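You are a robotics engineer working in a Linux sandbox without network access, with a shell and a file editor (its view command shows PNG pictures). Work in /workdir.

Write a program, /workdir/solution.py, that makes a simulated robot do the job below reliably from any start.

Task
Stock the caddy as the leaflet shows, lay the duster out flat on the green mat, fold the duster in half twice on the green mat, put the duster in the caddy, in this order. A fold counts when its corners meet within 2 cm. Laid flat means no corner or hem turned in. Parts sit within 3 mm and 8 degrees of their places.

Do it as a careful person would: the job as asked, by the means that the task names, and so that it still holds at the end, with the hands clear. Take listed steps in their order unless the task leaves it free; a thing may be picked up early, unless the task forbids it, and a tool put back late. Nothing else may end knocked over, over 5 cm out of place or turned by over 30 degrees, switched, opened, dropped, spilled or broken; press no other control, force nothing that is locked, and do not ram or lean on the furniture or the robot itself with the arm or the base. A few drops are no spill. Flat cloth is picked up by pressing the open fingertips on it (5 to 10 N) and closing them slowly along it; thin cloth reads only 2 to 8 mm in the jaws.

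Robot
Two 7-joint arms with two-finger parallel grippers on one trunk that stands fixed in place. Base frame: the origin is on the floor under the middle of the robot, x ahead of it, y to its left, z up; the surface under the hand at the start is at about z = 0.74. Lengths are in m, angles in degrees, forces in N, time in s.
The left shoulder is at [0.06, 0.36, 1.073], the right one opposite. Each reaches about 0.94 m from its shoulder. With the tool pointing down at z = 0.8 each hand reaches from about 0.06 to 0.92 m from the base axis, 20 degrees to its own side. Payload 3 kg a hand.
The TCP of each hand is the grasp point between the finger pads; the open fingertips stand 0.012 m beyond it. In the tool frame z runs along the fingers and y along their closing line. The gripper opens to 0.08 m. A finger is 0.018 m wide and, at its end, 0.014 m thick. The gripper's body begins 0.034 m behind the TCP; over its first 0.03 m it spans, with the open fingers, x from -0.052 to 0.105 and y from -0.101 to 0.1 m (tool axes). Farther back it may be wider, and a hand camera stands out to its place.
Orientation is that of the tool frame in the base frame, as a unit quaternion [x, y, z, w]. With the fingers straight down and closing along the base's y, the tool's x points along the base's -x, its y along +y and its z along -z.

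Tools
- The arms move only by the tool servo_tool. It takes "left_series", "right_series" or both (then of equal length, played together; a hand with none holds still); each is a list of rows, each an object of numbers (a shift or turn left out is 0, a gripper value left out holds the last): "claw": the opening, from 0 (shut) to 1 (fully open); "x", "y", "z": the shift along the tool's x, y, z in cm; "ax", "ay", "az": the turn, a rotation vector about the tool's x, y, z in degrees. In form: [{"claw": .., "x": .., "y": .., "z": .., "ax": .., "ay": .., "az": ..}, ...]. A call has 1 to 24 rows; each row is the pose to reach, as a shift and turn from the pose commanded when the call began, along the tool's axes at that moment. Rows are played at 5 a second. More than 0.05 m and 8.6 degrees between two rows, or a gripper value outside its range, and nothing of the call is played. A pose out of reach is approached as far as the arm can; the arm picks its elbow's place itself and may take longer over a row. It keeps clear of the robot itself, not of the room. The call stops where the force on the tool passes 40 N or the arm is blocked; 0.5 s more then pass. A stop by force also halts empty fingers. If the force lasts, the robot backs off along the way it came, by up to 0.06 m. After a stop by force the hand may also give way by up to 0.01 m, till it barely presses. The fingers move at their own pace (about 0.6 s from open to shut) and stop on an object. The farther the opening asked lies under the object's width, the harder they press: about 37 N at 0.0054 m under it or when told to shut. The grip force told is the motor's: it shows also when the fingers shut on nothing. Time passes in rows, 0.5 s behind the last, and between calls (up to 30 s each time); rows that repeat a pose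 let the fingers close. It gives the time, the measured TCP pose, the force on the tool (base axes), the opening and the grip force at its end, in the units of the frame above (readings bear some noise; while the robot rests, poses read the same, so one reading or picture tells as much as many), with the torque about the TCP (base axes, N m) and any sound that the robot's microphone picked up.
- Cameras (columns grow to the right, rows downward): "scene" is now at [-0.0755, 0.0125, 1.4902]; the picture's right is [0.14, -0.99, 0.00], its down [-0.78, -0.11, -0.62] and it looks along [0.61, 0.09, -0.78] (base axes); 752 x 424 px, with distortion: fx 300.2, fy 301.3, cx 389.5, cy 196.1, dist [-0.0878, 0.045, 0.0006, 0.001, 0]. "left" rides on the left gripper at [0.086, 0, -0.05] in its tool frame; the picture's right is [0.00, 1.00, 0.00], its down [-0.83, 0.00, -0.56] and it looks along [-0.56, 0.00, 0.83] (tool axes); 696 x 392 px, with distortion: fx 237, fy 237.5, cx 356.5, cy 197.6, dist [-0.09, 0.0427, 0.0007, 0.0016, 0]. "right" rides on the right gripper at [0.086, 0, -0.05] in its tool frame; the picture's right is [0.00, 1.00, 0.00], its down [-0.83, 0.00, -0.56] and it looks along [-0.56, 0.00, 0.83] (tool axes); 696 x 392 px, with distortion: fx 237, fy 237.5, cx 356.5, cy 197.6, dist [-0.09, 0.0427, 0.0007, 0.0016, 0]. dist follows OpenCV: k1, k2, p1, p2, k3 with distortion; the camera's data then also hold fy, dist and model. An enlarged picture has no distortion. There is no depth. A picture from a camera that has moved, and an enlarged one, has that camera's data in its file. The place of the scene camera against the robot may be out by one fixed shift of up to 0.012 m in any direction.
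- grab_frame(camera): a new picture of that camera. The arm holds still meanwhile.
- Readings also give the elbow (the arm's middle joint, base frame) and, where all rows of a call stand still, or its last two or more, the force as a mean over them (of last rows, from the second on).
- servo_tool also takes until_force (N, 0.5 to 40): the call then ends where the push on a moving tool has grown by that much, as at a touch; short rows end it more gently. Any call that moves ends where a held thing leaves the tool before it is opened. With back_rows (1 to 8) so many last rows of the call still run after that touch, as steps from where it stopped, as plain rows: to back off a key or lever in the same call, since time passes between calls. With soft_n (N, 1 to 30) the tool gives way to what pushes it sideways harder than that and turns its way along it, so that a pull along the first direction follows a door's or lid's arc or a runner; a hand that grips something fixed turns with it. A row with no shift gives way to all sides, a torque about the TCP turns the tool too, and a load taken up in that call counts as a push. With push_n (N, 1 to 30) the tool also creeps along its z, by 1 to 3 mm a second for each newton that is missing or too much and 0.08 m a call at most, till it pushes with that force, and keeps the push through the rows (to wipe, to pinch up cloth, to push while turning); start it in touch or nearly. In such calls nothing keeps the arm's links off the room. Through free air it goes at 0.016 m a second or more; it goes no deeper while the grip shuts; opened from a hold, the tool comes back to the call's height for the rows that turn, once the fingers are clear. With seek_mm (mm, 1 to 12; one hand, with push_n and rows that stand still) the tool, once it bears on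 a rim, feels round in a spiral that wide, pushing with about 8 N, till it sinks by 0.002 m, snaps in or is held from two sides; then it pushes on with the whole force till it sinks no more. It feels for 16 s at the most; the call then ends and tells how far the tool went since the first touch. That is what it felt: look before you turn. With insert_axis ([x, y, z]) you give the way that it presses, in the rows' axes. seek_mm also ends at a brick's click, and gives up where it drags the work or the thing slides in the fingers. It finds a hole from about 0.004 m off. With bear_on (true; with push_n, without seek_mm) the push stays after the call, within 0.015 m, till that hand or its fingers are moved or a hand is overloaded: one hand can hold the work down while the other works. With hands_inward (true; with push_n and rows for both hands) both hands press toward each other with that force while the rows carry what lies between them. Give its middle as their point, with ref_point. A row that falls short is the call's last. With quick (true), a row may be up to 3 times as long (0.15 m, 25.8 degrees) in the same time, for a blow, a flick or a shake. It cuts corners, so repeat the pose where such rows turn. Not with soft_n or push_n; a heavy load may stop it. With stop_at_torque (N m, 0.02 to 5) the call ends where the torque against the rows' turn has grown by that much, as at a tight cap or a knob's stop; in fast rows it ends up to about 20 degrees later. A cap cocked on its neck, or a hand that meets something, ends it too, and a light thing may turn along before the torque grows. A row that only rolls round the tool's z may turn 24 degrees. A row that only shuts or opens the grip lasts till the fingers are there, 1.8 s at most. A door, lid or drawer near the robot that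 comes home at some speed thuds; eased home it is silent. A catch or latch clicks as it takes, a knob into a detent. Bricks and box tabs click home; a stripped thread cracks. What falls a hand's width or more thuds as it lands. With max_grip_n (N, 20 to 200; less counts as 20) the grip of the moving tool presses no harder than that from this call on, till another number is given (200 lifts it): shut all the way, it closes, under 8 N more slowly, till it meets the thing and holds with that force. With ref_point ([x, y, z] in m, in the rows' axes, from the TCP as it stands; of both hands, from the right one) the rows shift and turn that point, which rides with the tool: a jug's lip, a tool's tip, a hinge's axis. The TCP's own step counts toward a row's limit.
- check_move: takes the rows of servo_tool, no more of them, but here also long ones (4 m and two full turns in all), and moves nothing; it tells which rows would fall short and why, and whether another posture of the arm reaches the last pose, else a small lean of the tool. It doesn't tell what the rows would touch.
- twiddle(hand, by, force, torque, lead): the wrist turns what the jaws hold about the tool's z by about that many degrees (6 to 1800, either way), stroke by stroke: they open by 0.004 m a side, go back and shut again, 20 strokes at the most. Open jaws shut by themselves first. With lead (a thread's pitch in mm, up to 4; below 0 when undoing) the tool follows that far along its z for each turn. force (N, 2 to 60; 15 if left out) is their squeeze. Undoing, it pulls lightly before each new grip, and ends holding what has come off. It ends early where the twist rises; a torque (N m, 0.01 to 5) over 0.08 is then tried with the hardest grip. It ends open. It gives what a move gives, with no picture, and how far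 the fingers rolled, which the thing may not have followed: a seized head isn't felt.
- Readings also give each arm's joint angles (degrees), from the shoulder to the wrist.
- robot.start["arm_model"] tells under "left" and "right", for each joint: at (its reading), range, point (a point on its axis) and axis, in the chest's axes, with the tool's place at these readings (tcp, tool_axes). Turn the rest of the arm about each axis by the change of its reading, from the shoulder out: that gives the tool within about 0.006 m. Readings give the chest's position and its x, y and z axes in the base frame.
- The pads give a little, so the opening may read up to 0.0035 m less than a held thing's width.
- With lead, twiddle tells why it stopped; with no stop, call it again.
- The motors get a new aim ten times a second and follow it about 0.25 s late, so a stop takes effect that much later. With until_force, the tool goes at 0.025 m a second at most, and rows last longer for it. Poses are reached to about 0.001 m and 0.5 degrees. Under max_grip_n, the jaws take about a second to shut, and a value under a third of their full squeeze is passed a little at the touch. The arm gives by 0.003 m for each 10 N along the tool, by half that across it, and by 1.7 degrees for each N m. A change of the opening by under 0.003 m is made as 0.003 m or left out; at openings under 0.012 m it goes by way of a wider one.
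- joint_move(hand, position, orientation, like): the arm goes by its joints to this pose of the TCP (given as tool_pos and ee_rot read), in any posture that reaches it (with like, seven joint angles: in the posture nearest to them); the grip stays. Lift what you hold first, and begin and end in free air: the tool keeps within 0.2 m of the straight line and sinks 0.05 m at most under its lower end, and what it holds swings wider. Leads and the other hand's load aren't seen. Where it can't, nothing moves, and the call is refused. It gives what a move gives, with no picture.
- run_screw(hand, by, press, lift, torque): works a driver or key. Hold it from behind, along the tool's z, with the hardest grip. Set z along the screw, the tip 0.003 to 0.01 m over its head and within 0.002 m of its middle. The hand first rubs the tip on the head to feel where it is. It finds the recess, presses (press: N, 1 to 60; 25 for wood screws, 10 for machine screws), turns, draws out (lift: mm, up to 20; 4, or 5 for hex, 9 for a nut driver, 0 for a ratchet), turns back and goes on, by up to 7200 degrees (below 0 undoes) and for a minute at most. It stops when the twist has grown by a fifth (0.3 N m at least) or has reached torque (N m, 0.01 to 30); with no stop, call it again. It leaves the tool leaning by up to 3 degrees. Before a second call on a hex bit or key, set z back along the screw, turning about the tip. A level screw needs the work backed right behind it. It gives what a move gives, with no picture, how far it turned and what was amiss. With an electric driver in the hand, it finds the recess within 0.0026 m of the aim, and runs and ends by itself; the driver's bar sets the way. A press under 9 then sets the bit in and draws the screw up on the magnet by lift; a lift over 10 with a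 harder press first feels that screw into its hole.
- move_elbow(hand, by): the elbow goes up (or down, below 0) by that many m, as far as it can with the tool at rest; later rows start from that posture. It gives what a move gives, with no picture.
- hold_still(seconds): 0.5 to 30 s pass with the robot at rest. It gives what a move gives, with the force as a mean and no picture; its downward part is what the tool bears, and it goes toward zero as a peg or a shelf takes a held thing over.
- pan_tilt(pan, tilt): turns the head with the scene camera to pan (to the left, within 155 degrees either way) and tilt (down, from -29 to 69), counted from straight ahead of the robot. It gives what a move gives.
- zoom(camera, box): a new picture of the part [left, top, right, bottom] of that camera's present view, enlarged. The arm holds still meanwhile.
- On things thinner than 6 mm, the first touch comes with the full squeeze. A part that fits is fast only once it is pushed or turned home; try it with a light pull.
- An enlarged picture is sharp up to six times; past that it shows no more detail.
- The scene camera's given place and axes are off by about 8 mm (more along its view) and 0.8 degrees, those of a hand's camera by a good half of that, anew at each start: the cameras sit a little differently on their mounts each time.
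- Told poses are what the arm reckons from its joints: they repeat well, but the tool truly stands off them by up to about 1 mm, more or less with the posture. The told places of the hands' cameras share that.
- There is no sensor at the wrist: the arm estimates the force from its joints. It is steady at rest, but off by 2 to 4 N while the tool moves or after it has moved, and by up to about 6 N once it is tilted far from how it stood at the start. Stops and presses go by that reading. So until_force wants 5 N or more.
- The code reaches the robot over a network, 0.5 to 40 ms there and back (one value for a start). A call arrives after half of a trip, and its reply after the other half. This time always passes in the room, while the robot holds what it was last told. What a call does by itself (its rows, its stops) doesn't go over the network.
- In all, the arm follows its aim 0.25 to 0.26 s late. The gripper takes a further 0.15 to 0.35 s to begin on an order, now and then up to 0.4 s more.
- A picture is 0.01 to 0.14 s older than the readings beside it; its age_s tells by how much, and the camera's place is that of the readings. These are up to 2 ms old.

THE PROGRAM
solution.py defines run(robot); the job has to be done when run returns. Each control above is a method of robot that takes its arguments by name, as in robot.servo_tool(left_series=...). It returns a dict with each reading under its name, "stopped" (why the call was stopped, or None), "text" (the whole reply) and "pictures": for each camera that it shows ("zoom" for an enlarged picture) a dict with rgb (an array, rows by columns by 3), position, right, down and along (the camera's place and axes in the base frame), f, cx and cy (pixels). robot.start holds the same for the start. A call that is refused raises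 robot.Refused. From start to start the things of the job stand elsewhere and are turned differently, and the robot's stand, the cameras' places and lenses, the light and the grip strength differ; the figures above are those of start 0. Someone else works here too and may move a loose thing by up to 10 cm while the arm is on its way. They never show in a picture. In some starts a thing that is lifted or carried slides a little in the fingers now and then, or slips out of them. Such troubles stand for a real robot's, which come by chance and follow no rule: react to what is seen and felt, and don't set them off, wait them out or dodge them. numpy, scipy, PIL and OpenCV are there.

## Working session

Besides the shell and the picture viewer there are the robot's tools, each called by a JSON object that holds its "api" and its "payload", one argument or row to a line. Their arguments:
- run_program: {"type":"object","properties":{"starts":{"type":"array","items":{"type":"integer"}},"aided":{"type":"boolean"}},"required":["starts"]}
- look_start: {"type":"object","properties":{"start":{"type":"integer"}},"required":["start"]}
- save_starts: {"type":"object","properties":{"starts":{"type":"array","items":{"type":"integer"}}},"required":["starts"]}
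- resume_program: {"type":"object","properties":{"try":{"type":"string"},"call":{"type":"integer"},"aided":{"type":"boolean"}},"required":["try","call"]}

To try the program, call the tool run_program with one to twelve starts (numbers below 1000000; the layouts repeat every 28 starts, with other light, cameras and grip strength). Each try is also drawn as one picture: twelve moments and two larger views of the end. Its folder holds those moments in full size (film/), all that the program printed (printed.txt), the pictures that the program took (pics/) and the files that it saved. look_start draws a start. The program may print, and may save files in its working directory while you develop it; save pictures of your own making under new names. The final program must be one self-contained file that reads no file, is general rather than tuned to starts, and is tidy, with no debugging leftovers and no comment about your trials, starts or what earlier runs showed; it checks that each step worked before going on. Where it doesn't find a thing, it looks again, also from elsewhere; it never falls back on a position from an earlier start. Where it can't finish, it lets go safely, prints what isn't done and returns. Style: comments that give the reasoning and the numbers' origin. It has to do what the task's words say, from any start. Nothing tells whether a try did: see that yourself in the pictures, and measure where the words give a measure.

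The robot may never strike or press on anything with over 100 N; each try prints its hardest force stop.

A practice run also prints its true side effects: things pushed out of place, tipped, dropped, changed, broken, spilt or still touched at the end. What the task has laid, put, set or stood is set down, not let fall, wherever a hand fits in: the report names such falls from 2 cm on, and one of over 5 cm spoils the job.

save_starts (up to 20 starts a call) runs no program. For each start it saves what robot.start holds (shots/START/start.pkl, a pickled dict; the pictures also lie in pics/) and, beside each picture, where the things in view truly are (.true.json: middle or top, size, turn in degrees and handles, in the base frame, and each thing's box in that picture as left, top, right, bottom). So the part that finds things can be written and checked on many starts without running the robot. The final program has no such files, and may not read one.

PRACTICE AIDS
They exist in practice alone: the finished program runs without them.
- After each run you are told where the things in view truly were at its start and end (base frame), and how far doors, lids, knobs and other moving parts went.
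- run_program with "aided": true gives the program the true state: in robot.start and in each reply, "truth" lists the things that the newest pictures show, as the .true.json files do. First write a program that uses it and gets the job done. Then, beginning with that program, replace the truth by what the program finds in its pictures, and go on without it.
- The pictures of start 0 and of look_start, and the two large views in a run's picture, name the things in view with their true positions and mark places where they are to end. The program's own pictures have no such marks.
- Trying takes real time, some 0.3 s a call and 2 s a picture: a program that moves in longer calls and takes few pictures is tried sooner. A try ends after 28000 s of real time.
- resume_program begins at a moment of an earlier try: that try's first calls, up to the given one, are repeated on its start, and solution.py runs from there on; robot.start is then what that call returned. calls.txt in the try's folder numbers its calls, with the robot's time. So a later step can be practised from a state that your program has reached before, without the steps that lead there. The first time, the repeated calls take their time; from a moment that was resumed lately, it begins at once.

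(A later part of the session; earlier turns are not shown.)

View /workdir/view/m.png

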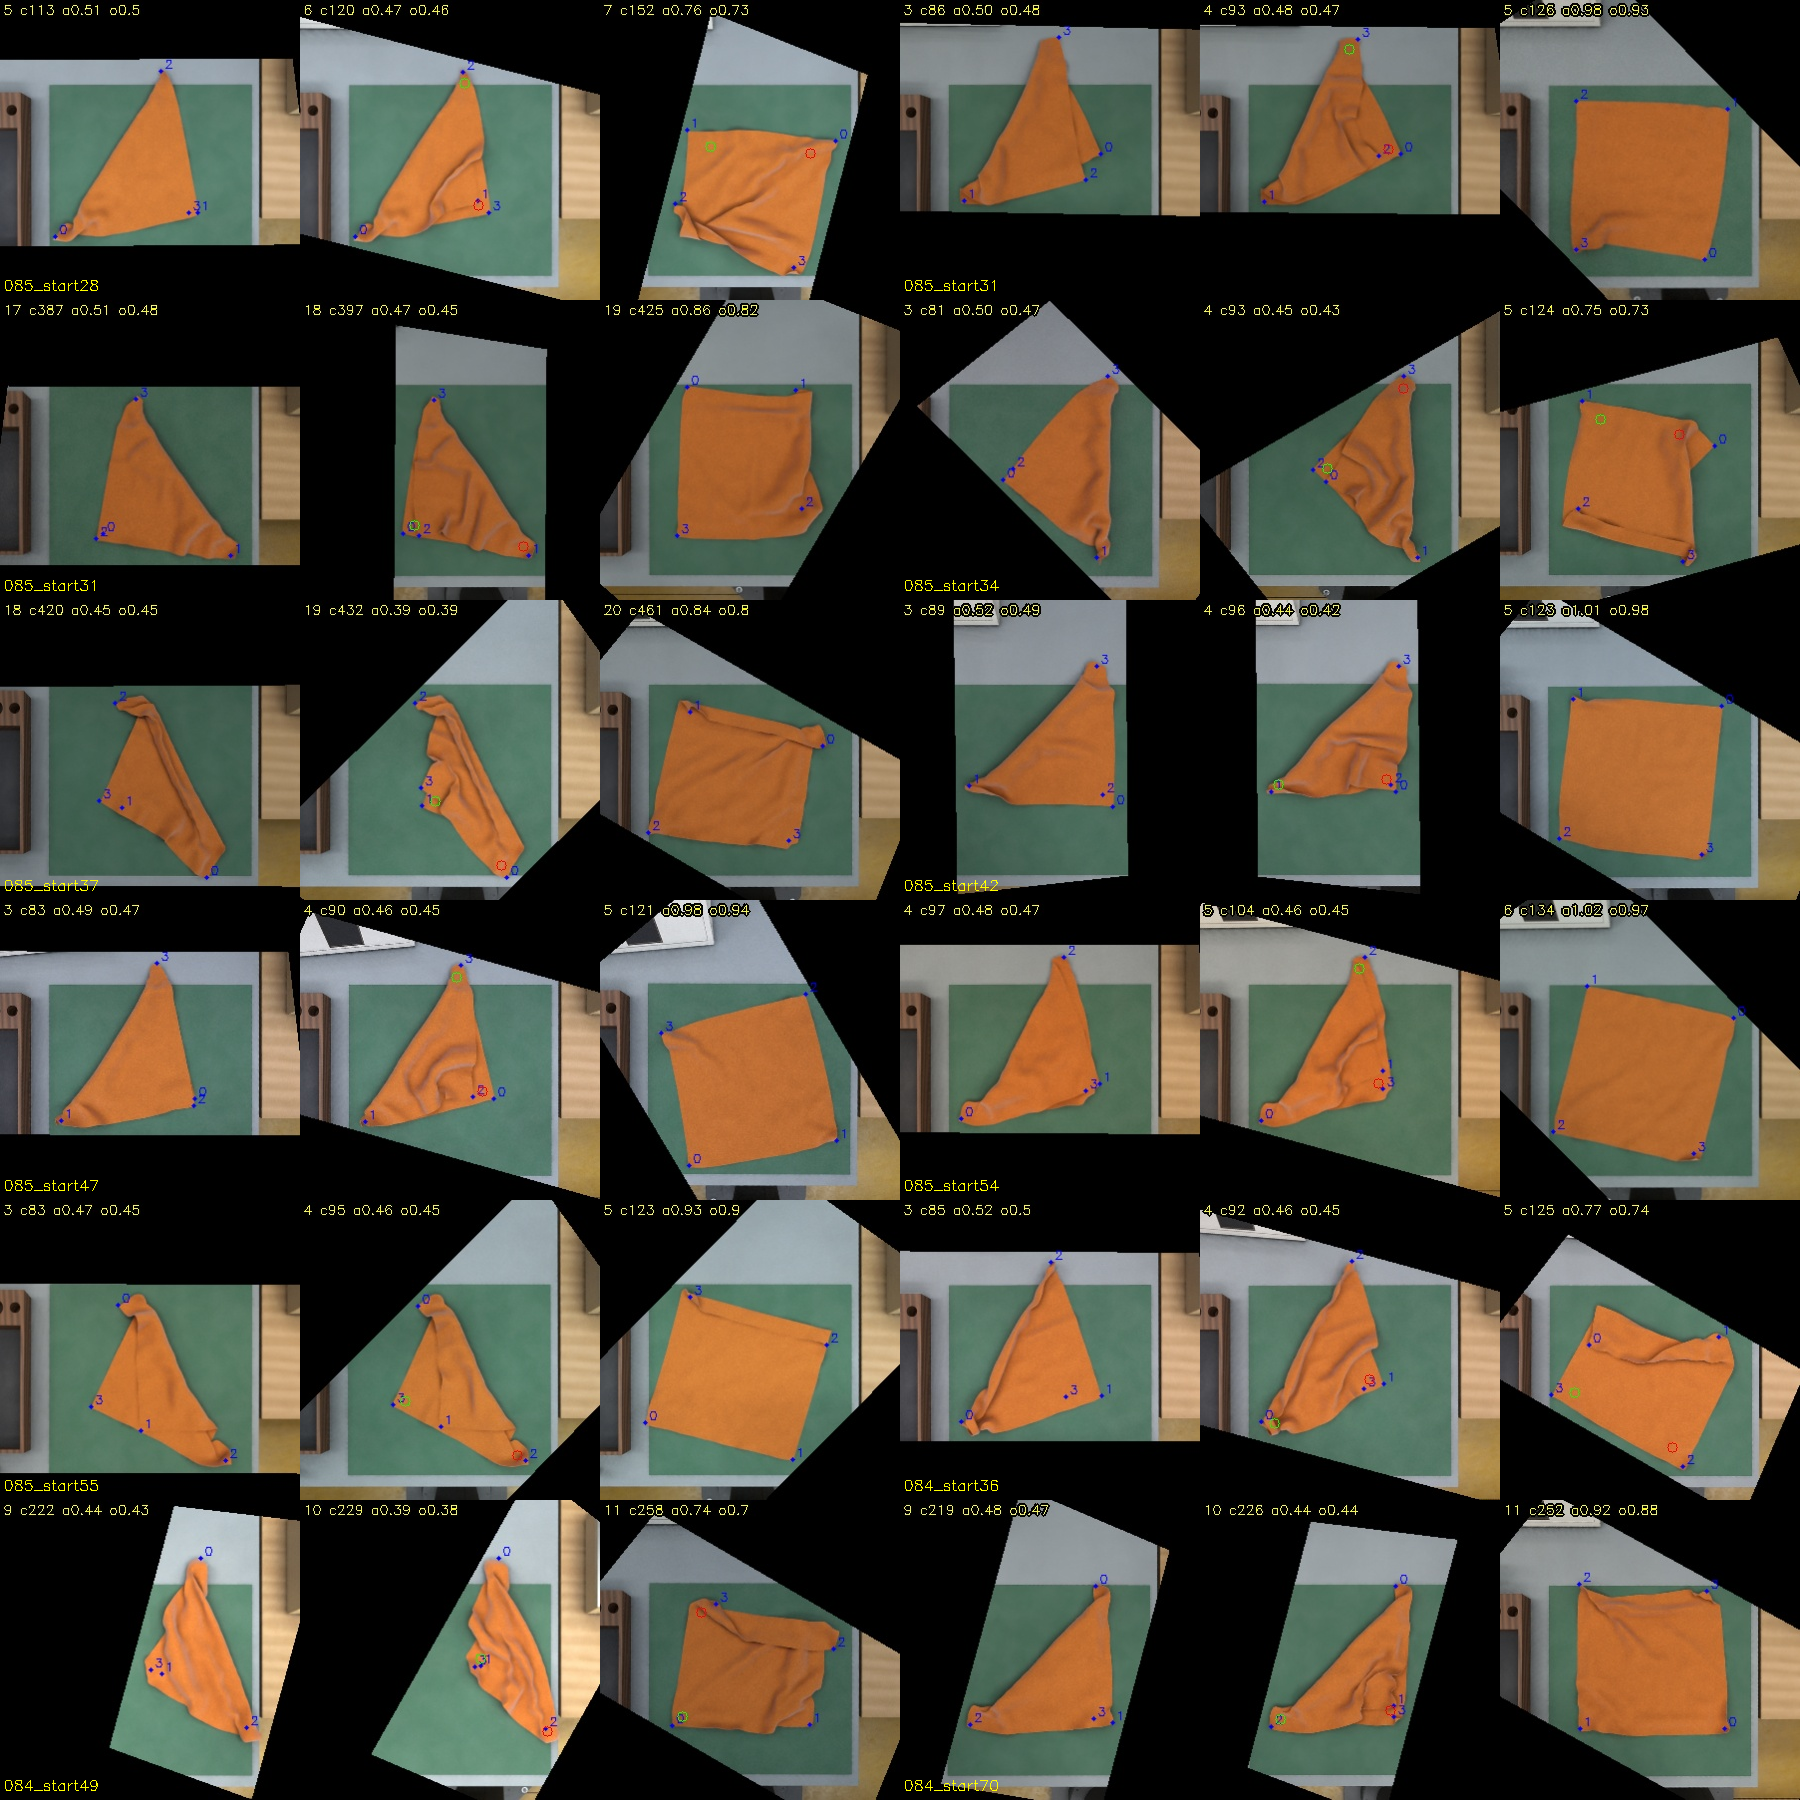

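```bash
cd /workdir; python3 dev/ed2.py 4 $(ls -d runs/085_start* | cut -d/ -f2) | sort -k4 -n; sed -n 1,75p src/45_caddy.py; grep -n "solids" src/55_stock.py
```

```text
55 mat  gap  8 | obl  8 down  6 3d  8 z  7 miss  4 true ztop 7
31 mat  gap  9 | obl 17 down  7 3d 11 z  9 miss  3 true ztop 7
31 tray gap  9 | obl 13 down  4 3d 11 z  9 miss  2 true ztop 9
31 mat  gap 10 | obl  9 down  7 3d 10 z  9 miss  0 true ztop 7
34 mat  gap 10 | obl 13 down  8 3d 10 z  5 miss  1 true ztop 4
34 tray gap 10 | obl 15 down  3 3d 12 z 11 miss  1 true ztop 10
31 tray gap 12 | obl 12 down  2 3d 10 z  9 miss  1 true ztop 8
37 tray gap 12 | obl 14 down  5 3d 12 z  7 miss  3 true ztop 7
39 mat  gap 12 | obl 10 down  3 3d  9 z  5 miss  3 true ztop 3
39 tray gap 12 | obl 15 down  6 3d 14 z  9 miss  2 true ztop 6
37 mat  gap 13 | obl  7 down  6 3d 13 z  9 miss  4 true ztop 5
28 mat  gap 14 | obl 15 down 12 3d 16 z  9 miss  1 true ztop 10
28 tray gap 14 | obl 27 down 14 3d 17 z 14 miss  1 true ztop 12
55 tray gap 15 | obl  9 down  2 3d  9 z  9 miss  0 true ztop 8
38 mat  gap 16 | obl 27 down  9 3d 16 z 13 miss  4 true ztop 15
42 mat  gap 26 | obl 43 down 22 3d 29 z 13 miss  0 true ztop 18
42 tray gap 28 | obl 31 down 22 3d 25 z 10 miss  9 true ztop 18
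42 mat  gap 29 | obl 19 down  6 3d 18 z 16 miss  0 true ztop 14
42 tray gap 31 | obl 24 down  2 3d 20 z 19 miss  1 true ztop 17
38 tray gap 33 | obl 49 down 35 3d 29 z 29 miss 18 true ztop 14
47 tray gap 35 | obl 48 down  2 3d 30 z 28 miss  6 true ztop 14
47 mat  gap 36 | obl 42 down  1 3d 30 z 27 miss 14 true ztop 15
44 mat  gap 37 | obl 22 down 59 3d 45 z -9 miss 35 true ztop 14
54 mat  gap 40 | obl 15 down 57 3d 52 z -26 miss  4 true ztop 13
44 tray gap 67 | obl 34 down 38 3d 34 z  4 miss  3 true ztop 13

# ------------------------------------------------------------------------ caddy and leaflet

class Caddy:
    """Where the caddy stands. Its own x runs from the tray to the row of holes."""

    TRAY_MIDDLE, TRAY_HALF = np.array([-0.025, 0.0]), np.array([0.097, 0.099])

    def __init__(self, middle, turn):
        self.middle, self.turn = np.array(middle, float), turn

    def place(self, local, z):
        local = np.asarray(local)
        xy = self.middle + local @ spin(self.turn)[:2, :2].T
        return np.concatenate([xy, np.full(local.shape[:-1] + (1,), z)], -1)

    def hole(self, part):
        return self.place([HOLE_ROW, part.hole], RIM)

    def solids(self):
        """The rack with the holes, and the tray's three other walls."""
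        pieces = {"rack": ([HOLE_ROW, 0], [0.028, CADDY_HALF[1]]), "near wall": ([0.003 - CADDY_HALF[0], 0], [0.003, CADDY_HALF[1]]),
                  "left wall": ([0, CADDY_HALF[1] - 0.003], [CADDY_HALF[0], 0.003]),
                  "right wall": ([0, 0.003 - CADDY_HALF[1]], [CADDY_HALF[0], 0.003])}
        return {name: Solid(self.place(middle, RIM / 2), at(half, RIM / 2), spin(self.turn)) for name, (middle, half) in pieces.items()}

    def local(self, points):
        return (np.asarray(points)[..., :2] - self.middle) @ spin(self.turn)[:2, :2]

    def in_tray(self, points, margin=0.0):
        return (np.abs(self.local(points) - self.TRAY_MIDDLE) < self.TRAY_HALF - margin).all(-1)

    def walls(self, points, margin=0.0):
        """Which of the places are on the wood round the tray."""
        return (np.abs(self.local(points)) < CADDY_HALF + margin).all(-1) & ~self.in_tray(points, margin)

    def floor(self, points):
        """The height at which a thing would rest at each of these places."""
        on_mat = (np.abs(np.asarray(points)[..., :2]) < MAT_HALF).all(-1)
        return np.select([self.in_tray(points), self.walls(points), on_mat], [FELT, RIM, MAT_TOP], 0.0)

    @classmethod
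    def pattern(cls, local):
        """1 where the top of the caddy is wood, 0 in the tray, in the holes and around it."""
        wood = (np.abs(local) < CADDY_HALF).all(-1) & ~(np.abs(local - cls.TRAY_MIDDLE) < cls.TRAY_HALF).all(-1)
        for part in PARTS:
            wood &= np.linalg.norm(local - [HOLE_ROW, part.hole], axis=-1) > girth(part) + PLAY
        return wood.astype(np.float32)


def woodness(rgb):
    """High on the caddy's lit top; low in its holes, on felt, table and mat."""
    return np.clip(rgb[..., 0] - np.maximum(rgb[..., 2], 0.8 * rgb[..., 1]), 0, 45)


def caddy_in(views):
    """The caddy's rough place, by matching the pattern of its top; None if it isn't in view."""
    step = 0.003
    grid = level_grid([0.03, 0.25], [0.33, 0.42], RIM, step)
    total, count = np.zeros((2,) + grid.shape[:2], np.float32)
    for view in views:
        rgb, seen = view.colours(grid)
        total += np.minimum(woodness(rgb) / 20, 1) * seen
        count += seen
    image = total / np.maximum(count, 1)
    local = level_grid([0, 0], 0.15, 0, step)[..., :2]
    best = 0.45, None
    for turn in np.arange(-40, 41, 2.0):
        pattern = Caddy.pattern(local @ spin(turn)[:2, :2])
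        match = cv2.matchTemplate(image, pattern, cv2.TM_CCOEFF) / (pattern.var() * pattern.size)
        i, j = np.unravel_index(np.argmax(match), match.shape)
        if match[i, j] > best[0]:
            best = match[i, j], Caddy(grid[i + len(local) // 2, j + len(local) // 2, :2], turn)
    return best[1]

52:        self.rig.solids.update(placed.solids())
57:            self.rig.solids.pop((part.name, i), None)
64:        """The solids in which the part can't be."""
66:        return [solid for placed in places for solid in placed.solids().values()]
70:        self.rig.solids.update(caddy.solids())
94:        rig.solids["leaflet"] = leaflet_in(wide) or rig.solids["leaflet"]
104:        rig.solids.pop("unseen", None)
144:                                     self.gape(part), own + list(self.caddy.solids()))
146:                                   self.gape(part, 0.004), own + list(self.caddy.solids()))
300:                                 list(self.caddy.solids()))
```

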